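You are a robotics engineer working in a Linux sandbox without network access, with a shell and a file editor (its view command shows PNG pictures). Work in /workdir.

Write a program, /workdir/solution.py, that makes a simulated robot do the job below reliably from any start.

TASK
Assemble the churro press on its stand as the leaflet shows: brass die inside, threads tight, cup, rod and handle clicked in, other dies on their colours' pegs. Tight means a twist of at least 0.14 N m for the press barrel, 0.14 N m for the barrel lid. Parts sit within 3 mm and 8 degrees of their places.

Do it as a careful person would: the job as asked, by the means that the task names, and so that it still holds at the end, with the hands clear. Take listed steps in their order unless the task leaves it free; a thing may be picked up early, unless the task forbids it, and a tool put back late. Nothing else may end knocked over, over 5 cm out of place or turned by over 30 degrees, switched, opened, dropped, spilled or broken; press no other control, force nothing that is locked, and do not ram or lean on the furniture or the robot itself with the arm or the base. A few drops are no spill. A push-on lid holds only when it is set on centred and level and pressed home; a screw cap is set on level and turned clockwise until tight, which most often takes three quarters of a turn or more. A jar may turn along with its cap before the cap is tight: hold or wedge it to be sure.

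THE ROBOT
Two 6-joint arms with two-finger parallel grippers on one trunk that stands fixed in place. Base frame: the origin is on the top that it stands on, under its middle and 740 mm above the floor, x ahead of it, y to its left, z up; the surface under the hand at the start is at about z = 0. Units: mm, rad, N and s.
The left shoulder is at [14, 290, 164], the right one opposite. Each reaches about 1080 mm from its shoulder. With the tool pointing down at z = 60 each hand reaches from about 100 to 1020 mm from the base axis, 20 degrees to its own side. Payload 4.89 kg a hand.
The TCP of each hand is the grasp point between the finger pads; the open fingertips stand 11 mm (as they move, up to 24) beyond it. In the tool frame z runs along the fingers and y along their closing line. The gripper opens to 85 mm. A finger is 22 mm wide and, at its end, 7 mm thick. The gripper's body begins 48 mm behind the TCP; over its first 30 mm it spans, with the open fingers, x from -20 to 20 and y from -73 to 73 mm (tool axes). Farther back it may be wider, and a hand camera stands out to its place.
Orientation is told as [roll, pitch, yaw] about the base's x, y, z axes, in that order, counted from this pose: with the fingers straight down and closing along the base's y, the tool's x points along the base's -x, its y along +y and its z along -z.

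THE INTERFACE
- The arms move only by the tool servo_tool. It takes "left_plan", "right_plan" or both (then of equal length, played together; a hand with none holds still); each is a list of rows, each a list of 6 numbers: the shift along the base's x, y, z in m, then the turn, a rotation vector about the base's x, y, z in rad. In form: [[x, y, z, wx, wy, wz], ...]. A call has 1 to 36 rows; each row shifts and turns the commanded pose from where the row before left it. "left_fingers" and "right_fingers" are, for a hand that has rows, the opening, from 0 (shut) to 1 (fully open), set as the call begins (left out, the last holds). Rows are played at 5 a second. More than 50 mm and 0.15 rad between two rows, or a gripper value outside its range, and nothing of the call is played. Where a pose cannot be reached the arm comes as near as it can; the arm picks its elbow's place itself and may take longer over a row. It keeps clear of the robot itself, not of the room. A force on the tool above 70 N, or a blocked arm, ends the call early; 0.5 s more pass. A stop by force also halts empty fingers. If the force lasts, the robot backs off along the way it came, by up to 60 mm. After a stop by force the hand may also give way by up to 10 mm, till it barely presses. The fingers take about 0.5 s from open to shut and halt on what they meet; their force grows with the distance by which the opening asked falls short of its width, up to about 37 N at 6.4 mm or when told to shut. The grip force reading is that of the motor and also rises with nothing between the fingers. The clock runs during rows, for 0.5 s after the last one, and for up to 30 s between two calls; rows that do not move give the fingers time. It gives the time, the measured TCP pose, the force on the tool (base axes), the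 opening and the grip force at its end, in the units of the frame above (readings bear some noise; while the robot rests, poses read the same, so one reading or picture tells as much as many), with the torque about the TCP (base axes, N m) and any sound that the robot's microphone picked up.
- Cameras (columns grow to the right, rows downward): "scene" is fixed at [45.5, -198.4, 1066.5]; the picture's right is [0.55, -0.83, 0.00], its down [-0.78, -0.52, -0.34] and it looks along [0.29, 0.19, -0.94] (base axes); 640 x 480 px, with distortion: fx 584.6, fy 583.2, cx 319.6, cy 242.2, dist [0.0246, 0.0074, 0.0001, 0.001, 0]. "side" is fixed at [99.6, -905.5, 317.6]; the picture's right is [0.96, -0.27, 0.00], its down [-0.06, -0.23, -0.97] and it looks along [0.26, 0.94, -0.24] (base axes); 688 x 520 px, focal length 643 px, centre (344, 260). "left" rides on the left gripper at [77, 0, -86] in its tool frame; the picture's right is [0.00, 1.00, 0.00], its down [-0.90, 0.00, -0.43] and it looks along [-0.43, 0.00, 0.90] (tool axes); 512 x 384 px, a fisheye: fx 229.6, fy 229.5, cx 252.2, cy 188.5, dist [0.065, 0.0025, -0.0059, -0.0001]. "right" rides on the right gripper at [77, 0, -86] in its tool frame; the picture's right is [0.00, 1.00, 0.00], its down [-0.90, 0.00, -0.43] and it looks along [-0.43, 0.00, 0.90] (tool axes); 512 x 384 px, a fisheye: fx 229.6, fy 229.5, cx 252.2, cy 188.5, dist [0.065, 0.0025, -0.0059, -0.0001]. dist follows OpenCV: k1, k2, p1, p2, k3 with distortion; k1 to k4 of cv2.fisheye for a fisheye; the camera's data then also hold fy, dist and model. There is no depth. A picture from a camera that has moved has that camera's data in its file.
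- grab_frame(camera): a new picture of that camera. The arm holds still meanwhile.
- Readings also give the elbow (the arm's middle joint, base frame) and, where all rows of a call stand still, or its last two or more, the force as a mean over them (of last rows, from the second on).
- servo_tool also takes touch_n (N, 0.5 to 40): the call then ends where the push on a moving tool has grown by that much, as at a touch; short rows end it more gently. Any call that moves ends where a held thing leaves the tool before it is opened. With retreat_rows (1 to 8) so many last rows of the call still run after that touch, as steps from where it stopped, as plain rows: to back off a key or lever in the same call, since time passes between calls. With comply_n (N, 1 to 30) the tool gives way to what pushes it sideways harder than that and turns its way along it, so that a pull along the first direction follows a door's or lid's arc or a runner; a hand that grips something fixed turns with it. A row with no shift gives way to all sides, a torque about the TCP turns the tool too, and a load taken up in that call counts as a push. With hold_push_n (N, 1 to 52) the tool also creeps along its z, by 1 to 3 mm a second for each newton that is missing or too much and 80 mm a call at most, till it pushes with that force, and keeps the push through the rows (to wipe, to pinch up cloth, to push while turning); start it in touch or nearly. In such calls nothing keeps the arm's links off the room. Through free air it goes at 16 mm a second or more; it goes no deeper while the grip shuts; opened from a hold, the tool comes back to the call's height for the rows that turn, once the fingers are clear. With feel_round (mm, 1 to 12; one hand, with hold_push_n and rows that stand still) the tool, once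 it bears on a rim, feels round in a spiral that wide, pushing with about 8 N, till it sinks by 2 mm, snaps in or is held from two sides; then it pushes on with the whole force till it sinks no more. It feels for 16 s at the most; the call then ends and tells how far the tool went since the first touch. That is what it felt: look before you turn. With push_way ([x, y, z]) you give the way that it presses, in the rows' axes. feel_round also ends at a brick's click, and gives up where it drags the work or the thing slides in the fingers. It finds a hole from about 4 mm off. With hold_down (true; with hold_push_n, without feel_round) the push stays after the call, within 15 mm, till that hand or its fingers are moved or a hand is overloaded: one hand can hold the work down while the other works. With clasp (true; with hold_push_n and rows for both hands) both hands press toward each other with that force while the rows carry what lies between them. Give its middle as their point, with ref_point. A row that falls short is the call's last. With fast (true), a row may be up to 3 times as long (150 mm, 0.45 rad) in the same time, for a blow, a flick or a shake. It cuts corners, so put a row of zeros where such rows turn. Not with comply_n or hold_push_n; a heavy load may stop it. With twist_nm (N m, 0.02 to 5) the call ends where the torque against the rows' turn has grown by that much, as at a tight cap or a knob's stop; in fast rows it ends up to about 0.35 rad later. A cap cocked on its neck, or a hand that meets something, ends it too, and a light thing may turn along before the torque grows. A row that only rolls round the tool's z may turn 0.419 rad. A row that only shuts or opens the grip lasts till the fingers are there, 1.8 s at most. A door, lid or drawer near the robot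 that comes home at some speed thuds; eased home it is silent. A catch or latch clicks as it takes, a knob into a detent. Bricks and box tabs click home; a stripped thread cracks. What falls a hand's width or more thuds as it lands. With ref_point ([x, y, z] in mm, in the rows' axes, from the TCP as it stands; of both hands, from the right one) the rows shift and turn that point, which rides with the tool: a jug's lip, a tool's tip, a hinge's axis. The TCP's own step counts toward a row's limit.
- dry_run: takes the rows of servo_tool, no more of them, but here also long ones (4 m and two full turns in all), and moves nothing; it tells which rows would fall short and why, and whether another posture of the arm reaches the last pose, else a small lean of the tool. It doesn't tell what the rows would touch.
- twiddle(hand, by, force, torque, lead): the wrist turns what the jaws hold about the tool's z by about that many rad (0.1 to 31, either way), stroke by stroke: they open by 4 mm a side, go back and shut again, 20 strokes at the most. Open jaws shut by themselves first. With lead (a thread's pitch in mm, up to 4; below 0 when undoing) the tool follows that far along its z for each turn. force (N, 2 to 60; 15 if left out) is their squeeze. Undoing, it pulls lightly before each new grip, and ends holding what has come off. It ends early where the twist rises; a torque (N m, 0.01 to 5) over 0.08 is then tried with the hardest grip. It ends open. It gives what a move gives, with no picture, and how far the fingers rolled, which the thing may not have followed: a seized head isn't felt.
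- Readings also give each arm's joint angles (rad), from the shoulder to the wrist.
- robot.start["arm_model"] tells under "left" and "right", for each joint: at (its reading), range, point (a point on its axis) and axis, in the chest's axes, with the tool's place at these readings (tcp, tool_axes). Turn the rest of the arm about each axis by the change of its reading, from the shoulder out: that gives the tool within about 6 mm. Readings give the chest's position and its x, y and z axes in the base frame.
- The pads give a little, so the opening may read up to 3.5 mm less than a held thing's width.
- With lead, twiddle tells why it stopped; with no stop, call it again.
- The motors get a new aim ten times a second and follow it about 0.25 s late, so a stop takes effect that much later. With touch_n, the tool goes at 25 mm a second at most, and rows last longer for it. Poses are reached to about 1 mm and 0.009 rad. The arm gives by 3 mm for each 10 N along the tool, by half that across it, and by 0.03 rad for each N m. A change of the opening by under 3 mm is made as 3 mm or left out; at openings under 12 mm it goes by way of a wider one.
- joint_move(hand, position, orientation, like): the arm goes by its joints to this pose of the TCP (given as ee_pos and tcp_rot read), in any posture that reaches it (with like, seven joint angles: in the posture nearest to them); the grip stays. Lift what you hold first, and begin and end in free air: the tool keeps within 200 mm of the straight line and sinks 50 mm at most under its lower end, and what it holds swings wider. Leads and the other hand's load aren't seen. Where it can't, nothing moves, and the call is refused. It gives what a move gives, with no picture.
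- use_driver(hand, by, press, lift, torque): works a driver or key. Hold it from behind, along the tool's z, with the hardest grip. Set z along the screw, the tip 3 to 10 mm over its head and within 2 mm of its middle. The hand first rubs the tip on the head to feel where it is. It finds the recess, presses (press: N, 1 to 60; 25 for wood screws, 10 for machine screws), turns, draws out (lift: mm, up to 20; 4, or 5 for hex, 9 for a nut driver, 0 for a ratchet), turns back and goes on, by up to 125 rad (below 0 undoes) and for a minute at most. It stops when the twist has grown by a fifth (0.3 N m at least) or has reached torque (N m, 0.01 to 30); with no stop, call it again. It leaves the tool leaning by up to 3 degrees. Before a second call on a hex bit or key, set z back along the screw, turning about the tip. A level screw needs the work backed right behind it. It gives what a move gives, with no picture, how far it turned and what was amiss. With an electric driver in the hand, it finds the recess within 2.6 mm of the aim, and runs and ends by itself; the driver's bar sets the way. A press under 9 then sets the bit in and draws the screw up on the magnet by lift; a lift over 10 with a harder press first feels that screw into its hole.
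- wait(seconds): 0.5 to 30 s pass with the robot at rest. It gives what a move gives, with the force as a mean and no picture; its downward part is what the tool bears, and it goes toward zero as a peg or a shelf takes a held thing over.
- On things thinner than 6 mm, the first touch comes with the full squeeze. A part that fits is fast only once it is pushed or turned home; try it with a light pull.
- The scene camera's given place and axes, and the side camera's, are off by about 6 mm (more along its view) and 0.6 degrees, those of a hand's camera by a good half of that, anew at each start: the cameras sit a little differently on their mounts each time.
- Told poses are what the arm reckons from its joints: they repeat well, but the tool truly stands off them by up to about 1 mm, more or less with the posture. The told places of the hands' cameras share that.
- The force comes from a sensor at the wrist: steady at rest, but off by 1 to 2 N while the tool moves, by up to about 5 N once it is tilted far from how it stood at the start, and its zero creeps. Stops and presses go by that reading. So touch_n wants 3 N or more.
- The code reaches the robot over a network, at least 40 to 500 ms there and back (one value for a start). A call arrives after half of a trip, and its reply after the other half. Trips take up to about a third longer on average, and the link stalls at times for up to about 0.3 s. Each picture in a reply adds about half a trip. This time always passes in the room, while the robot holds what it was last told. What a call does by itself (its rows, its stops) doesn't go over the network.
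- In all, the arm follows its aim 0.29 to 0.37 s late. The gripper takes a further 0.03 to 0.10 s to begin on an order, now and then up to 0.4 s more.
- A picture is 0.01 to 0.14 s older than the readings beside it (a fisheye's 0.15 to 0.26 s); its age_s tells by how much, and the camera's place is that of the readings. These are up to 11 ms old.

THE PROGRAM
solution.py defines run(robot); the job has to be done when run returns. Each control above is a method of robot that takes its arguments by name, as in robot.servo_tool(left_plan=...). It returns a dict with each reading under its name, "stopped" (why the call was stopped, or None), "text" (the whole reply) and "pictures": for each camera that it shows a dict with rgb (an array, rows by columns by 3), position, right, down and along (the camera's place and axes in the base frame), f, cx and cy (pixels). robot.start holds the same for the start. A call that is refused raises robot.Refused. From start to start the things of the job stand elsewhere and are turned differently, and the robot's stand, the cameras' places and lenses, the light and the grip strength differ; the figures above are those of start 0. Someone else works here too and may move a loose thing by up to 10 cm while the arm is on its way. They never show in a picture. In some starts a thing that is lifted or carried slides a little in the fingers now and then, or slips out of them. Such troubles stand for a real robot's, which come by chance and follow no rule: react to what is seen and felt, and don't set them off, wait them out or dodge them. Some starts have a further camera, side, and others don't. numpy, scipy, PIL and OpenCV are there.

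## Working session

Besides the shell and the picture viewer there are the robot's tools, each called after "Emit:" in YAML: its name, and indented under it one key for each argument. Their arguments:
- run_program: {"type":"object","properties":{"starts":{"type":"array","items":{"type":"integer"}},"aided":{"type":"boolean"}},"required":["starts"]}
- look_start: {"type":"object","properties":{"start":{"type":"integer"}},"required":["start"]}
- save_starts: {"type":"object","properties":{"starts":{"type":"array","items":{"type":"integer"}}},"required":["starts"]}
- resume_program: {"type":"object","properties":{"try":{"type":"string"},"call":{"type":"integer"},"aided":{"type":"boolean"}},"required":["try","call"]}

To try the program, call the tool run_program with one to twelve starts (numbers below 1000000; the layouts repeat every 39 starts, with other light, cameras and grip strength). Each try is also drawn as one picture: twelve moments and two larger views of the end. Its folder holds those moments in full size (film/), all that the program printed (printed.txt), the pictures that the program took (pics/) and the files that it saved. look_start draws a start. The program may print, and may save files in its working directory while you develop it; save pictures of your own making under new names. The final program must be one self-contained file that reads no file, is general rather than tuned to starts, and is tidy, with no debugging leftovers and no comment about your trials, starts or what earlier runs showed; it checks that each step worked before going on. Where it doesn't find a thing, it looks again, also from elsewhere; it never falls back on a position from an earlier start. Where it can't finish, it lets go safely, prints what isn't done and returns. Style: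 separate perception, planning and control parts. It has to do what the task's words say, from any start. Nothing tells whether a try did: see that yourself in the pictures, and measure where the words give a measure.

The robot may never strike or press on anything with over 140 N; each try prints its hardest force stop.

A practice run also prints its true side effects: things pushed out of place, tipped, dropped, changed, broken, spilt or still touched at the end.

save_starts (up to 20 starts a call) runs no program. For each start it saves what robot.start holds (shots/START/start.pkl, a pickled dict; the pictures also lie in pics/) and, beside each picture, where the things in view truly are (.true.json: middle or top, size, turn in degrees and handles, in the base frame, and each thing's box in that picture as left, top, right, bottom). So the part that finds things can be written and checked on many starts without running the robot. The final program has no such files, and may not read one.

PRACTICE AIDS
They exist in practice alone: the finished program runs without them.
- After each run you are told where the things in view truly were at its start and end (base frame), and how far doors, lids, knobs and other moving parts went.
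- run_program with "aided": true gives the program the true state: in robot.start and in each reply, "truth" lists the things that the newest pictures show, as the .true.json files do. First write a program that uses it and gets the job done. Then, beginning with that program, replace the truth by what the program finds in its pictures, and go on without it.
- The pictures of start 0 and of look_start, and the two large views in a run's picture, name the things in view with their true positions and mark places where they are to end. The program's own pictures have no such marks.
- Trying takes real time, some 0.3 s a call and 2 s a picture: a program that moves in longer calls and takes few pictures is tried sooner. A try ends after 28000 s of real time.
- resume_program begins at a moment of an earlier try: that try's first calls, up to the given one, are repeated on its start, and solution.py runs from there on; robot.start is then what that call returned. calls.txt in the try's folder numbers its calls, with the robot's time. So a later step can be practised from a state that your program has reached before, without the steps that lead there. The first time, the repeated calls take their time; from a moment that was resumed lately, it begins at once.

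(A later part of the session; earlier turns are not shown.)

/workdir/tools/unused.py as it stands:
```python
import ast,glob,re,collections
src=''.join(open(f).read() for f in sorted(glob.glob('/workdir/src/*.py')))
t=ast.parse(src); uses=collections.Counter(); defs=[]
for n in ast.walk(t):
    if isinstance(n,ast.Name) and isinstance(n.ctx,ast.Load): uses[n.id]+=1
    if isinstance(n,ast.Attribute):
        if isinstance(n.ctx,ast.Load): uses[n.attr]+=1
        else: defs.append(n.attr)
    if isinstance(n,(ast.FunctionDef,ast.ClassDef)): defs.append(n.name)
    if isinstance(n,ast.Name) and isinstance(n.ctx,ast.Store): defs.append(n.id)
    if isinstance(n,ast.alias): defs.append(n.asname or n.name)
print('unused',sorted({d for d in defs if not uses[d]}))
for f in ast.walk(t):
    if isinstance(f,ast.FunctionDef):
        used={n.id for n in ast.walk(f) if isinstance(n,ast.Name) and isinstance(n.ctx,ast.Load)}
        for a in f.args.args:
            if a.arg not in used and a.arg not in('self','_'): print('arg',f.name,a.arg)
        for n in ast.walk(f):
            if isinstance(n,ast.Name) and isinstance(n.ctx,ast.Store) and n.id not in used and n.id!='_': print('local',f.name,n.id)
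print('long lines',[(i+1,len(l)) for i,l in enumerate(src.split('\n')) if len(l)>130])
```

View /workdir/runs/048_start53/film.png

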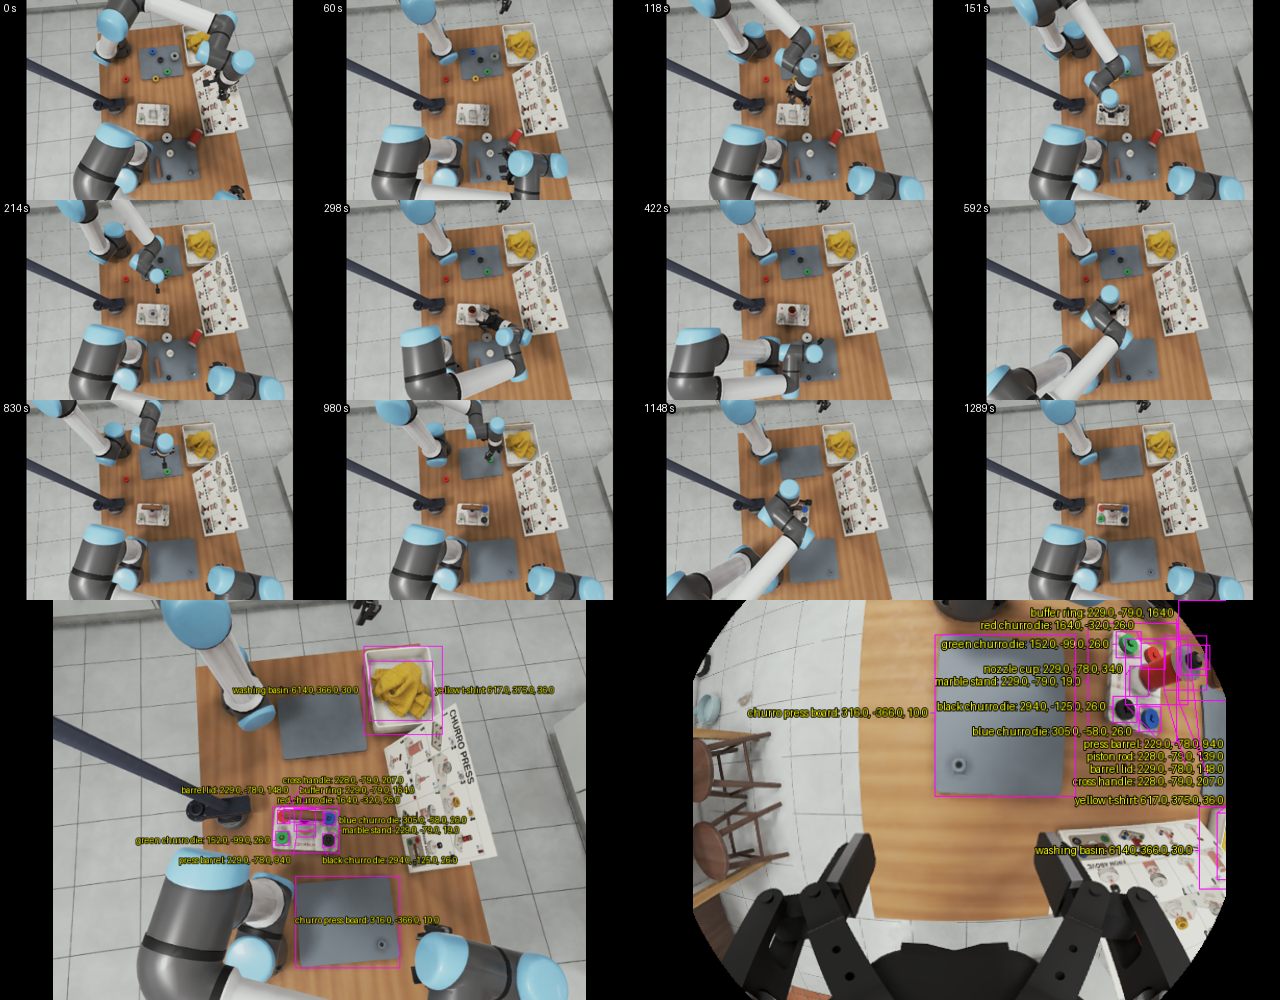

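```bash
cd /workdir && cat src/*.py > solution.py && python -m py_compile solution.py && python tools/unused.py; awk 'length>130' solution.py | wc -l; grep -n "print(\|open(\|pickle\|truth\|import " solution.py; md5sum solution.py; cat src/h_job.py
```

```text
unused ['_', '__init__']
arg edges eye
arg edges spacing
long lines []
0
7:import copy
8:import itertools
9:from functools import cache, cached_property, partial
11:import cv2
12:import numpy as np
13:from scipy import ndimage
14:from scipy.spatial.distance import cdist
15:from scipy.spatial.transform import Rotation, Slerp
1934:                print(f"{part.name}: {trouble}")
2148:                print(trouble)
2222:                print(f"{HANDLE.name}: {trouble}")
2244:                print(trouble)
2266:        print(trouble)
2269:    print("Not done: " + ", ".join(missing) if missing else "The churro press is assembled.")
c7c5bff53c49beee2eaa875de5aa38da  solution.py


# ============================================================================
# The job
# ============================================================================

ATTEMPTS, PATIENCE = 12, 1200.0   # for each part; s
THREAD_PITCH, LEAST_TURN, TIGHT = 3.0, 7.0, 0.32   # mm, rad, N m
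ASKEW = 0.06   # rad; a handle that is turned further than this is straightened
# For the parts that click in: the opening and the height on the part at which the fingertips press on it.
PRESSING = {CUP: (16, 24), ROD: (0, 135), HANDLE: (0, 22)}


class Assembler:
    """Takes each part in turn to its seat, and mends what goes wrong on the way."""

    def __init__(self, robot):
        self.link, self.scene = Link(robot), Scene()
        self.arms = [Arm(self.link, "left"), Arm(self.link, "right")]
        self.arms[0].other, self.arms[1].other = self.arms[::-1]
        self.watcher = Watcher(self.arms, self.scene)
        self.done, self.failed_grips, self.misses, self.clicks_due = set(), [], 0, 0
        self.turned, self.is_straight = {part: 0.0 for part in PARTS}, False

    def holder(self):
        return next((arm for arm in self.arms if arm.held), None)

    def mount(self, part):
        """Gets a part onto its seat and fastens it; tells whether that worked."""
        self.misses, self.clicks_due, began = 0, self.link.clicks + 1, self.link.readings["clock"]
        for _ in range(ATTEMPTS):
            try:
                if part not in self.scene.mounted:
                    self.set_on(self.holder() or self.fetch(part))
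                if part not in self.done:
                    self.fasten(part)
                return True
            except Trouble as trouble:
                print(f"{part.name}: {trouble}")
                self.note_losses()
            if self.link.readings["clock"] > began + PATIENCE:
                break
        return False

    def note_losses(self):
        """Takes note of a part that has slipped out of the fingers."""
        arm, scene = self.holder(), self.scene
        if arm:
            arm.play([STILL] * 4)
        if arm and arm.is_empty:
            part, load, arm.held = arm.held, arm.load, None
            seat = seat_goal(scene, part).frame
            aside = norm((load - seat)[:2, 3])
            if aside < {"slide": 4, "loose": 45}.get(part.joint, 0):   # it may have dropped into place
                scene.mounted[part] = part.seat
            else:
                scene.fallen[part] = seat if aside < 45 else dropped(scene, part, load)
                scene.tumbled.add(part)

    def unmount(self, part):
        """Takes note that a part is not on its seat after all."""
        self.scene.loose[part] = self.scene.fallen[part] = self.scene.stand @ pose(self.scene.mounted.pop(part))
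        self.scene.tumbled.add(part)
        self.done.discard(part)
        self.turned[part] = 0.0

    def fetch(self, part):
        """Picks a part up in a grasp that suits its seat, if need be after resting it elsewhere."""
        for _ in range(4):
            self.watcher.locate(part)
            goal, picks = plan_fetch(self.scene, self.arms, part)
            arm = self.pick(part, goal, picks)
            if goal.is_seat:
                return arm
            self.put_down(arm, goal)
        raise Trouble("it cannot be turned the right way up")

    def has_failed(self, tool):
        return any(is_near(tool, other, 15, 0.4) for other in self.failed_grips)

    def pick(self, part, goal, picks):
        scene, tried = self.scene, []
        for arm, grasp in sorted(picks, key=lambda pick: self.has_failed(scene.loose[part] @ pick[1].tool)):
            target = scene.loose[part] @ grasp.tool
            if len(tried) > 10 or any(other is arm and difference(target, tool)[1] < 0.3 for other, tool in tried):
                continue
            tried.append((arm, target))
            if can_carry(scene, arm, part, grasp, goal):
                if self.watcher.go(arm, backed(target, APPROACH), grasp.approach_opening, then=[target]):
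                    break
        else:
            self.watcher.doubt(part, scene.loose[part])
            raise Trouble("there is no way to grip it")
        if not self.watcher.confirm(arm, part):
            self.failed_grips.append(target)
            raise Trouble("it has moved")
        target = scene.loose[part] @ grasp.tool
        self.grip(arm, target, grasp.width, grasp.approach_opening)
        scene.take(part)
        off = invert(target) @ arm.tool
        arm.held = part
        arm.grasp = Grasp(grasp.tool @ pose(off[:3, 3] * (1, 0, 1), turn(turn_vector(off[:3, :3]) * Y)), grasp.width)
        arm.move(shifted(arm.aim, Z * 30), pace=6, rest=1)
        arm.load_views, view = [], arm.photograph()
        if part is CUP:
            self.watcher.check_foot(arm, view)
        return arm

    def grip(self, arm, target, width, opening):
        """Feels the way in to target and closes the fingers there."""
        arm.settle(backed(target, 35), target[:3, 2])
        arm.tare()
        if arm.touch(target, force=5, pace=3.5):
            arm.give_way()
        if difference(arm.tool, target)[0] < 3.5:
            arm.set_opening(0)
            if arm.spans(width):
                return
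            arm.set_opening(opening)
        arm.move(backed(target, APPROACH))
        self.failed_grips.append(target)
        raise Trouble("the fingers did not close on it")

    def hover(self, arm, goal_of):
        """Brings the held part right over its goal, going by what the camera shows there."""
        part = arm.held
        for _ in range(4):
            goal = goal_of()
            for frame in plan_places(self.scene, arm, arm.grasp, goal, part)[:6]:
                tool = frame @ arm.grasp.tool
                if self.watcher.go(arm, shifted(tool, Z * goal.rise), then=[tool]):
                    break
            else:
                return None
            if goal.is_seat and part.oblong:
                arm.move(arm.aim @ pose(30 * Y), pace=12, rest=2)   # it would hide its seat
            view = arm.photograph()
            self.watcher.check_hold(arm, view)
            if goal.is_seat:
                self.watcher.check_press(arm, view)
            frame = goal_of().frame @ invert(goal.frame) @ frame
            if is_near(tool, frame @ arm.grasp.tool, 5, 0.05):
                arm.settle(shifted(frame @ arm.grasp.tool, Z * (goal.rise - HOVER / 2)), -Z)
                return frame
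        raise Trouble("it does not stay in place over its goal")

    def let_go(self, arm, width):
        arm.give_way(least=2.5)
        arm.held = None
        for play in (9, 4):   # the fingers may be wedged against something beside the part
            arm.set_opening(width + play)
            arm.tare()
            if not arm.touch(backed(arm.aim, 12), force=8, pace=5):
                break
            arm.give_way()
        arm.move(backed(arm.aim, APPROACH - 12), rest=2)

    def put_down(self, arm, goal=None):
        """Rests the held part on a free place."""
        part = arm.held
        for goal in itertools.chain([goal] if goal else [], resting_goals(self.scene, part, arm.aim[:3, 3], spots=5)):
            frame = self.hover(arm, lambda: goal)
            if frame is not None:
                arm.tare()
                arm.touch(shifted(frame @ arm.grasp.tool, -Z * 8))
                self.scene.loose[part] = arm.load
                if frame[2, 2] < 0.5 and part is not BARREL:
                    self.scene.tumbled.add(part)
                self.let_go(arm, arm.grasp.width)
                return
        raise Trouble("there is no place to put it down")

    def set_on(self, arm):
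        """Lowers the held part onto its seat, pushes it home if it snaps in, and lets go."""
        part, scene = arm.held, self.scene
        frame = self.hover(arm, lambda: seat_goal(scene, part))
        if frame is None:
            self.put_down(arm)
            raise Trouble("it has to be gripped in another way")
        above = arm.aim
        if not self.lower(arm, frame):
            arm.move(shifted(arm.aim, Z * (above[2, 3] - arm.aim[2, 3])), pace=6)
            self.misses += 1
            if self.misses % 2 == 0:
                self.put_down(arm)
            raise Trouble("it does not go onto its seat")
        if part in (ROD, HANDLE):
            arm.push_home(self.clicks_due, limit=40, travel=9)
        scene.mounted[part] = np.append(part.seat[:2], part.rest if part.joint == "thread" else part.seat[2])
        if part.joint == "snap" and self.link.clicks >= self.clicks_due:
            self.done.add(part)
        self.let_go(arm, arm.grasp.width)
        if part.joint == "loose" and self.watcher.is_seated([arm.photograph()], part):
            self.done.add(part)

    def lower(self, arm, frame):
        """Lowers the held part till it rests at frame, feeling for the way where it catches."""
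        part, centre = arm.held, frame @ arm.grasp.tool
        bottom = frame[2, 3] - (0 if part.joint == "slide" else 6)
        across = turn(Z * bearing(centre[:3, 1]))[:, 1::-1]

        def sink():
            arm.touch(shifted(arm.aim, Z * (bottom - arm.load[2, 3])))

        def twist(angle):
            arm.twist_about(arm.load[:3, 3], angle, 0.02, 0.15)

        offsets = search_pattern(min(8 + 12 * self.misses, 32))
        searches = [partial(arm.hop, shifted(centre, across @ offset)) for offset in offsets]
        if part is CUP:
            searches[4:4] = [partial(arm.hop, centre), *(partial(twist, angle) for angle in (-0.2, 0.4, 0.55, -1.5))]
        arm.tare()
        for search in [sink, *searches]:
            height = arm.load[2, 3]
            search()
            if search is not sink and arm.load[2, 3] < height - 4:
                sink()
            if arm.load[2, 3] > min(part.caught, part.rest + 2):
                arm.nestle(bottom)
            if arm.is_empty:
                raise Trouble("it slipped out of the fingers")
            if arm.load[2, 3] < part.caught:
                return True
        return False

    def fasten(self, part):
        """Makes sure of a part that has been set on; the piston is borne out by the rod's click."""
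        if part.joint == "thread":
            self.screw(part)
        elif part.joint == "loose":
            views = self.watcher.close_views(part, part.shape, seat_goal(self.scene, part).frame)
            if not self.watcher.is_seated(views, part):
                self.unmount(part)
                raise Trouble("it does not sit on its seat")
        elif part.joint == "snap" and not self.press(part):
            self.misses += 1
            if self.misses % 2 == 0:
                self.unmount(part)
            raise Trouble("it does not click in")
        self.done.add(part)

    def open_joints(self):
        """How many of the click joints that were made have been heard to come out again."""
        return max(len(self.done & PRESSING.keys()) - self.link.clicks, 0)

    def secure(self):
        """Presses on the top of the press, and so on all its click joints, if one of them has come out."""
        if LID in self.done and self.open_joints():
            self.clicks_due = self.link.clicks + self.open_joints()
            try:
                self.press(HANDLE if HANDLE in self.done else ROD)
            except Trouble as trouble:
                print(trouble)

    def press(self, part):
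        """Presses on a part with the fingertips, and tells whether the clicks that are due were heard."""
        opening, height = PRESSING[part]
        top = part.seat + Z * height
        point = apply(self.scene.stand, top)
        for arm, tool in plan_pressing(self.scene, self.arms, point, opening)[:6]:
            if self.watcher.go(arm, backed(tool, 35), opening, then=[tool]):
                break
        else:
            raise Trouble("there is no way to press it in")
        self.watcher.check_press(arm, arm.photograph())
        tool = shifted(tool, apply(self.scene.stand, top) - point)
        arm.settle(backed(tool, 14), -Z)
        arm.tare()
        arm.touch(backed(tool, -5))
        arm.push_home(self.clicks_due, limit=50, travel=6)
        arm.move(backed(tool, APPROACH), pace=10)
        return self.link.clicks >= self.clicks_due

    def screw(self, part):
        """Turns a part that has been set on, stroke by stroke, till it is tight."""
        scene, width = self.scene, part.bands[0][0]
        for stroke, arm, tool in plan_screwing(scene, self.arms, part):
            if self.watcher.go(arm, backed(tool, APPROACH), width + 14, then=[tool]):
                break
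        else:
            raise Trouble("there is no way to turn it")
        stand = scene.stand
        self.watcher.check_press(arm, arm.photograph())
        tool = shifted(tool, scene.stand[:3, 3] - stand[:3, 3])
        self.grip(arm, tool, width, width + 14)
        for _ in range(int(28 / stroke) + 1):
            arm.give_way(least=2, axes=(1, 1, 0))
            roll = arm.roll
            tight = arm.twist_about(arm.aim[:3, 3], -stroke, 0.14, 0.2) and arm.tighten(TIGHT)
            if tight and self.turned[part] + roll - arm.roll < LEAST_TURN:
                arm.twist_about(arm.aim[:3, 3], roll - arm.roll, 0.14, 0.7)   # it is cocked on its thread
                tight = False
            self.turned[part] += roll - arm.roll
            if tight:
                if part is BARREL and self.open_joints():
                    arm.push_home(self.link.clicks + 1, limit=40, travel=5)
                self.let_go(arm, width)
                scene.mounted[part] = part.seat
                return
            arm.give_way(least=2)
            arm.set_opening(width + 10)
            sunk = min(THREAD_PITCH * self.turned[part] / (2 * np.pi), part.rest - part.seat[2])
            start = pose(np.append(arm.aim[:2, 3], tool[2, 3] - sunk), tool[:3, :3])
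            arm.follow(line(arm.base, arm.aim, start)[1:], pace=10, rest=2)
            arm.tare()
            arm.set_opening(0)
        self.let_go(arm, width)
        self.unmount(part)
        raise Trouble("its thread does not take")

    def straighten(self):
        """Checks that the handle still lies along the stand, and turns it back if it does not."""
        seat = self.scene.stand @ pose(HANDLE.seat)
        for _ in range(4):
            try:
                frame = find_handle(self.watcher.close_views(HANDLE, HANDLE.shape, seat), seat)
                if frame is None:
                    self.watcher.search()
                    seat = self.scene.stand @ pose(HANDLE.seat)
                    raise Trouble("it is not to be seen on its rod")
                angle = wrap(bearing(frame[:3, 0]) - bearing(seat[:3, 0]), np.pi)
                self.is_straight = abs(angle) < ASKEW
                if self.is_straight:
                    return
                self.turn_handle(frame, angle)
            except Trouble as trouble:
                print(f"{HANDLE.name}: {trouble}")

    def turn_handle(self, frame, angle):
        width = HANDLE.bands[0][0]
        for arm, tool in plan_straightening(self.scene, self.arms, frame, angle, width + 20):
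            if self.watcher.go(arm, backed(tool, APPROACH), width + 20, then=[tool, tool @ spin(angle)]):
                break
        else:
            raise Trouble("there is no way to turn it")
        self.grip(arm, tool, width, width + 20)
        arm.move(arm.aim @ spin(angle), rest=2)
        self.let_go(arm, width)
        self.secure()

    def finish(self):
        """Leaves the hands empty and clear of the work."""
        for arm in self.arms:
            try:
                if arm.held:
                    self.put_down(arm)
                self.watcher.park(arm)
            except Trouble as trouble:
                print(trouble)

    def shortcomings(self):
        missing = [part.name for part in PARTS if part not in self.done]
        if self.open_joints():
            missing.append("a click that came undone")
        if not missing and not self.is_straight:
            missing.append("setting the handle along the stand")
        return missing


def run(robot):
    job = Assembler(robot)
    try:
        job.watcher.survey()
        for part in PARTS:
            if not job.mount(part):
                break
            job.secure()
        else:
            job.straighten()
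    except Trouble as trouble:
        print(trouble)
    job.finish()
    missing = job.shortcomings()
    print("Not done: " + ", ".join(missing) if missing else "The churro press is assembled.")
```

```bash
cd /workdir && cat src/g_look.py src/f_control.py
```

```text
# ============================================================================
# Looking about
# ============================================================================

UNSEEN = [(Shape(box((-100, 800), (-700, 700), (0, 145))), pose()), (Shape(box((560, 800), (-400, 400), (0, 265))), pose())]
SURVEY_POSES = (((450, 450, 320), 0.3), ((440, 170, 300), 0.15), ((270, 130, 290), 0.45), ((330, 380, 290), 0.6))
SURVEY_SHIFTS = ((0, 0, 0), (-50, -60, 40), (60, 40, 60))
CALIBRATION_POSES = ((-1.5, 0, 190, 25), (0, -0.35, 190, -10), (0, 0, 190, 25), (1.5, 0.35, 180, 50))


class Watcher:
    """Takes the hand cameras to where they see a thing, and keeps the scene up to date."""

    def __init__(self, arms, scene):
        self.arms, self.scene, self.first_views = arms, scene, []

    def obstacles(self):
        return self.scene.obstacles() + (UNSEEN if self.scene.beyond is None else [])

    def park(self, arm):
        if norm(arm.aim[:3, 3] - arm.home[:3, 3]) > 5 and not arm.travel(arm.home, self.obstacles()):
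            arm.move(shifted(arm.aim, Z * np.clip(400 - arm.aim[2, 3], 0, 80)))
            if not arm.travel(arm.home, self.obstacles()):
                raise Trouble(f"the {arm.side} arm finds no way back")

    def go(self, arm, tool, opening=None, then=()):
        """Takes the arm to a pose, with the other one out of the way, and tells whether it could."""
        self.park(arm.other)
        if opening is not None and abs(opening - arm.opening) > 3:
            if not fingers_free(self.scene, arm, opening):
                self.park(arm)
            arm.set_opening(opening)
        return arm.travel(tool, self.obstacles(), then)

    def overview(self, shift=(0, 0, 0)):
        """Views of the whole table, by arm."""
        views = {arm: [] for arm in self.arms}
        for arm in self.arms:
            self.park(arm)
            for position, pitch in SURVEY_POSES:
                position = np.add(position, shift) * (1, np.sign(arm.base[1]), 1)
                if self.go(arm, pose(position, tool_rotation(0, pitch)), FULL_OPENING):
                    views[arm].append(arm.photograph())
        return views

    def survey(self):
        """Finds the stand, calibrates the cameras on it, and then finds everything else."""
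        scene = self.scene
        for arm in self.arms:
            arm.move(shifted(arm.aim, Z * max(340 - arm.aim[2, 3], 0)), 30)
        for shift in SURVEY_SHIFTS:
            own = self.overview(shift)
            views = sum(own.values(), [])
            scene.stand = find_stand(views, scene)
            if scene.stand is not None:
                break
        else:
            raise Trouble("the stand is not to be seen")
        find_furnishings(views, scene)
        find_parts(views, scene, PARTS)
        for arm in self.arms[::-1]:
            self.calibrate(arm, own[arm])
        find_furnishings(views, scene)
        find_parts(views, scene, PARTS)
        self.first_views = views

    def calibrate(self, arm, views):
        centre = self.scene.stand[:3, 3]
        for yaw, pitch, height, offset in CALIBRATION_POSES:
            yaw += bearing(centre - arm.base) / 2
            for share in (1, 0.6):
                tool = pose(centre + offset * heading(share * yaw) + height * Z, tool_rotation(share * yaw, pitch))
                if stands_free(self.scene, arm, tool) and self.go(arm, tool):
                    views = [*views, arm.photograph()]
                    break
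        arm.mount, stand = calibrate(views, arm.mount, self.scene.stand)
        self.scene.stand = shifted(stand, -Z * stand[2, 3])

    def close_views(self, thing, shape, frame):
        """A few views of a thing from different sides, if possible by the nearer arm."""
        views, count = [], 3 if thing in self.scene.tumbled else 2
        for arm in sorted(self.arms, key=lambda arm: norm(arm.base - frame[:3, 3])):
            for _ in range(count - len(views)):
                for tool in plan_views(self.scene, arm, thing, shape, frame, views)[:5]:
                    if self.go(arm, tool, FULL_OPENING):
                        views.append(arm.photograph())
                        break
        return views

    def missed(self, views, middle):
        """The loose parts near middle that the views show to be gone from their places."""
        gone = []
        for part, frame in self.scene.loose.items():
            obstacles = nearby(self.scene.solids(without=part), frame[:3, 3])
            showing = [view for view in views if view.sees(apply(frame, part.core), obstacles).mean() > 0.8]
            if showing and norm(frame[:3, 3] - middle) < 160:
                if edge_agreement(showing, part.shape, frame, obstacles, grid(3, 1)).max() < 0.2:
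                    gone.append(part)
        return gone

    def locate(self, part):
        """Brings the pose of a loose part up to date: by close views, and by a search where it has gone."""
        scene = self.scene
        if part in scene.loose and self.inspect(part, scene.loose[part]):
            return
        for shift in SURVEY_SHIFTS:
            self.search(shift)
            if any(self.inspect(part, places[part]) for places in (scene.loose, scene.fallen) if part in places):
                return
            scene.tumbled.add(part)
        scene.doubted[part] = []
        raise Trouble("it is not to be seen")

    def inspect(self, part, frame):
        """Looks closely for a part around a pose, and again where it turns out to be; tells whether it was found."""
        scene = self.scene
        for _ in range(3):
            middle, others = apply(frame, part.shape.middle), {p: place for p, place in scene.loose.items() if p is not part}
            views = self.close_views(part, part.shape, frame)
            if views:
                find_parts(views, scene, {part, *self.missed(views, middle)}, least=0.3, centre=middle, half=(170, 170))
                scene.loose = {**others, **scene.loose}
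            if not views or part not in scene.loose:
                break
            frame = scene.loose[part]
            if norm(apply(frame, part.shape.middle) - middle) < 25:
                return True
        self.doubt(part, frame)
        return False

    def doubt(self, part, frame):
        """Forgets where a part was thought to be, so that it is searched for anew."""
        self.scene.loose.pop(part, None)
        self.scene.doubted[part].append(frame[:3, 3])

    def search(self, shift=(0, 0, 0)):
        """Looks over the whole table for the stand and the parts that are not mounted."""
        scene, known = self.scene, dict(self.scene.loose)
        views = sum(self.overview(shift).values(), [])
        for view in views:
            view.before = next((first for first in self.first_views if is_near(first.tool, view.tool, 5, 0.05)), None)
        scene.witnesses, stand = views, find_stand(views, scene)
        if stand is not None:
            scene.stand = stand
        find_parts(views, scene, [part for part in PARTS if part not in scene.mounted])
        scene.loose = {**known, **scene.loose}

    def confirm(self, arm, part):
        """Corrects the place of a loose part by this arm's own camera, and tells whether it is still there."""
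        view, frame = arm.photograph(), self.scene.loose[part]
        obstacles = nearby(self.scene.solids(without=part), frame[:3, 3])
        fit = level_fit([view], part.shape, frame, (5, 3, 2, 1.5), obstacles, spread=(2, 2, 1e-4))
        offsets = grid(24, 1.5)
        agreement, aside = edge_agreement([view], part.shape, fit.pose, obstacles, offsets), np.hypot(*offsets.T[:2]) > 3.1
        if fit.support < 0.3 or difference(fit.pose, frame)[0] > 4 or agreement[~aside].max() < 0.9 * agreement[aside].max():
            return False
        self.scene.loose[part] = fit.pose
        return True

    def check_hold(self, arm, view):
        """Corrects the grasp by what the camera shows of the held part."""
        arm.regard(find_held(view, arm.held, arm.load))
        if arm.held is CUP and len(arm.load_views) < 2:
            self.check_foot(arm, view)

    def check_foot(self, arm, view):
        """Corrects the turn of the held cup, by this view and the earlier ones since it was gripped."""
        arm.load_views.append(view)
        arm.regard(arm.load @ spin(find_foot(arm.load_views, invert(arm.grasp.tool))))

    def check_press(self, arm, view):
        """Corrects the stand's pose by this arm's own camera."""
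        scene = self.scene
        hiding = [(arm.held.shape, arm.load)] if arm.held else []
        fit = Fit([view], scene.press(), lambda x: shifted(scene.stand @ spin(x[3]), x[:3]), (3, 3, 3, 0.02),
                  (6, 4, 2.5, 1.5, 1.5), hiding)
        stand = fit.pose if fit.support > 0.35 else find_stand([view], scene, centre=scene.stand[:3, 3], half=(240, 240))
        if stand is None:
            self.search()
            raise Trouble("the stand is not where it was")
        scene.stand = shifted(stand, -Z * stand[2, 3])

    def is_seated(self, views, part):
        """Do the views show a mounted part at its seat?"""
        frame = self.scene.stand @ pose(self.scene.mounted[part])
        obstacles = self.scene.solids(without=part)
        fit = level_fit(views, part.shape, frame, (4, 2.5, 1.5), obstacles, spread=(1.5, 1.5, 0.02 if part.oblong else 1e-4))
        colour = colour_agreement(views, apply(fit.pose, part.core), part.colour, obstacles)
        return fit.support + 0.3 * min(colour, 0.5) > 0.55 and difference(fit.pose, frame)[0] < 4


# ============================================================================
# Control
# ============================================================================

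STILL = [0.0] * 6
AXIAL_STIFFNESS, LATERAL_STIFFNESS = 3.3, 6.7   # N/mm


class Trouble(Exception):
    """A step went wrong; looking again and trying anew may mend it."""


class Link:
    """The robot's newest readings, and how many joints were heard to click in and not to come out again."""

    def __init__(self, robot):
        self.robot, self.readings, self.clicks = robot, dict(robot.start), 0

    def call(self, control, **arguments):
        try:
            reply = getattr(self.robot, control)(**arguments)
        except self.robot.Refused as refusal:
            raise Trouble(f"{control} was refused: {refusal}") from refusal
        self.readings.update(reply)
        heard = str(reply.get("heard"))
        self.clicks += heard.count("snap") + heard.count("click") - heard.count("pop")
        return reply


def row_between(start, goal):
    return [*((goal[:3, 3] - start[:3, 3]) / 1000).tolist(), *turn_vector(goal[:3, :3] @ start[:3, :3].T).tolist()]


def rows_along(tools, pace, turn_pace=0.13):
    """Rows of servo_tool through the poses, at pace mm or turn_pace rad a row."""
    rotations = Rotation.from_matrix(tools[:, :3, :3])
    effort = np.maximum(np.linalg.norm(np.diff(tools[:, :3, 3], axis=0), axis=1) / pace,
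                        (rotations[1:] * rotations[:-1].inv()).magnitude() / turn_pace)
    clock = np.append(0, np.cumsum(effort + 1e-9))
    ticks = np.linspace(0, clock[-1], int(np.ceil(clock[-1])) + 1)
    marks = pose(np.column_stack([np.interp(ticks, clock, column) for column in tools[:, :3, 3].T]),
                 Slerp(clock, rotations)(ticks).as_matrix())
    return [row_between(a, b) for a, b in zip(marks, marks[1:])]


class Arm:
    """One arm with its gripper, wrist sensor and camera."""

    def __init__(self, link, side):
        self.link, self.side = link, side
        shoulder = link.readings["arm_model"][side]["point"][0]
        self.base = np.array(link.readings["chest position"]) + shoulder @ np.array(link.readings["chest axes"])
        self.home = pose((450, np.sign(self.base[1]) * 450, 320), tool_rotation(0, 0.3))
        self.aim, self.other = self.tool, None
        self.mount = invert(self.tool) @ told_pose(link.readings["pictures"][side])
        self.zero = np.zeros(6)
        self.held, self.grasp, self.load_views = None, None, []

    def reading(self, name):
        return np.array(self.link.readings[f"{self.side}_{name}"], float)

    @property
    def tool(self):
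        return pose(self.reading("ee_pos"), Rotation.from_euler("xyz", self.reading("tcp_rot")).as_matrix() @ TOOL_DOWN)

    @property
    def opening(self):
        return float(np.clip(self.reading("grip_width"), 0, FULL_OPENING))

    @property
    def force(self):
        return self.reading("contact_force") - self.zero[:3]

    @property
    def twist(self):
        return self.reading("wrist_torque")[2] - self.zero[5]

    @property
    def roll(self):
        return float(Posture(self.base, self.aim).roll)

    @property
    def load(self):
        """The pose of the held part."""
        return self.tool @ invert(self.grasp.tool)

    def regard(self, load):
        """Takes note that the held part truly is at this pose."""
        self.grasp = Grasp(invert(load) @ self.tool, self.grasp.width)

    @property
    def is_empty(self):
        """Have the fingers, told to shut, met each other?"""
        return self.opening < 3

    def spans(self, width):
        return width - 5 < self.opening < width + 3

    def body(self, tool):
        posture = Posture(self.base, tool)
        balls = zip(posture.spheres(self.opening), posture.shoulder_spheres())
        return Spheres(*(np.concatenate(column) for column in balls)), pose()

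    def travel_cost(self, tools):
        return (0.05 * np.abs(Posture(self.base, tools).roll - self.roll)
                + np.linalg.norm(tools[:, :3, 3] - self.aim[:3, 3], axis=1) / 2000)

    def play(self, rows, **options):
        """Plays the rows and tells why they were stopped, if they were."""
        for first in range(0, len(rows), 36):
            batch = rows[first:first + 36]
            stopped = self.link.call("servo_tool", **{f"{self.side}_plan": batch}, **options)["stopped"]
            if stopped or "hold_push_n" in options:
                self.aim = self.tool
            else:
                for row in batch:
                    self.aim = pose(self.aim[:3, 3] + 1000 * np.array(row[:3]), turn(row[3:]) @ self.aim[:3, :3])
            if stopped:
                return stopped
        return None

    def follow(self, tools, pace, rest=0):
        stopped = self.play(rows_along(np.concatenate([[self.aim], tools]), pace) + [STILL] * rest)
        if stopped:
            raise Trouble(f"the {self.side} arm was stopped: {stopped}")

    def move(self, goal, pace=20, rest=0):
        self.follow([goal], pace, rest)

    def settle(self, goal, way):
        """Comes to goal along way; the last step makes up for what the arm fell short before."""
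        for back in (4, 0):
            self.move(shifted(goal, -back * way), 12, rest=1)
            self.aim = self.tool

    def can_follow(self, tools):
        marks = [self.aim, *(tools[k] for k in np.unique(np.linspace(0, len(tools) - 1, 14).astype(int)))]
        rows = [row_between(a, b) for a, b in zip(marks, marks[1:])]
        try:
            return "fall short" not in self.link.call("dry_run", **{f"{self.side}_plan": rows})["text"]
        except Trouble:
            return False

    def travel(self, goal, bodies, then=()):
        """Goes to goal by a free way, if there is one and the poses in then can be reached from it."""
        load = self.grasp.load(self.held) if self.held else np.zeros((0, 3))
        bodies = [*bodies, self.other.body(self.other.tool)]
        for legs in itertools.islice(Router(self.base, self.aim, goal, self.opening, load, bodies).routes(), 4):
            if self.can_follow(np.concatenate([*legs, [goal, *then]])):
                for leg in legs:
                    sinking = leg[-1][2, 3] < leg[0][2, 3] - 1 and leg is legs[-1]
                    self.follow(leg, 25 if self.held or sinking else 38, rest=2 * (leg is legs[-1]))
                return True
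        return False

    def set_opening(self, opening):
        self.play([STILL] * 3, **{f"{self.side}_fingers": float(np.clip(opening / FULL_OPENING, 0, 1))})

    def tare(self):
        self.play([STILL] * 2)
        self.zero = np.append(self.reading("contact_force"), self.reading("wrist_torque"))

    def touch(self, goal, force=4.0, pace=2.5):
        """Creeps towards goal and tells whether something stopped the hand."""
        return bool(self.play(rows_along(np.stack([self.aim, goal]), pace) + [STILL], touch_n=force))

    def give_way(self, least=2.0, axes=(1, 1, 1)):
        """Yields along the given base axes till the hand is pushed by less than least."""
        for _ in range(4):
            force = self.force * axes
            if norm(force) < least:
                break
            along = self.aim[:3, 2] * (force @ self.aim[:3, 2])
            step = along / AXIAL_STIFFNESS + (force - along) / LATERAL_STIFFNESS
            self.play([[*(np.clip(step * axes, -15, 15) / 1000).tolist(), 0.0, 0.0, 0.0], STILL, STILL])
        self.aim = self.tool

    def hop(self, spot):
        """Lifts the hand a little, and sets it down in the pose spot, at whatever height it touches."""
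        up = shifted(self.aim, Z * 3.5)
        over = shifted(spot, Z * (up[2, 3] - spot[2, 3]))
        rows = [row_between(self.aim, up), *rows_along(np.stack([up, over]), 15), *[[0.0, 0.0, -0.0022, 0.0, 0.0, 0.0]] * 4]
        self.play(rows + [STILL], touch_n=3.0)

    def nestle(self, bottom):
        """Pushes down lightly and yields to all sides, so that a chamfer leads the held part in, down to bottom."""
        for _ in range(4):
            height = self.load[2, 3]
            self.play([STILL] * 10, hold_push_n=6, push_way=[0, 0, -1], comply_n=1)
            if not bottom < self.load[2, 3] < height - 0.8:
                break
        if self.load[2, 3] < bottom - 1:
            self.move(shifted(self.aim, Z * (bottom - self.load[2, 3])), pace=5, rest=1)

    def push_home(self, clicks, limit, travel):
        """Pushes down step by step till so many joints in all have clicked in."""
        start = self.tool[2, 3]
        for _ in range(30):
            if self.link.clicks >= clicks or self.force[2] > limit or start - self.tool[2, 3] > travel:
                break
            if self.play([[0.0, 0.0, -0.0012, 0.0, 0.0, 0.0], STILL, STILL]):
                break

    def twist_about(self, point, angle, pace, twist):
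        """Turns about the upright through point under a light push, and tells whether the twist stopped it."""
        steps = [pose(point) @ spin(a) @ pose(-point) @ self.aim for a in np.linspace(0, angle, int(abs(angle) / pace) + 2)]
        rows = [row_between(a, b) for a, b in zip(steps, steps[1:])]
        return bool(self.play(rows, hold_push_n=4, push_way=[0, 0, -1], twist_nm=twist))

    def tighten(self, twist):
        """Turns on in small steps till the twist is reached, and tells whether it was."""
        for _ in range(30):
            if self.twist > twist:
                return True
            if self.roll < 0.03 - Posture.ROLL_LIMIT:
                break
            self.play([[0.0, 0.0, 0.0, 0.0, 0.0, -0.0105], STILL, STILL])
        return False

    def photograph(self):
        picture = self.link.call("grab_frame", camera=self.side)["pictures"][self.side]
        return View(picture, self.mount, self.tool, self.opening)
```

```bash
cd /workdir && cp solution.py old/solution_049.py && cp -r src old/src_049
```

```text
(no output)
```

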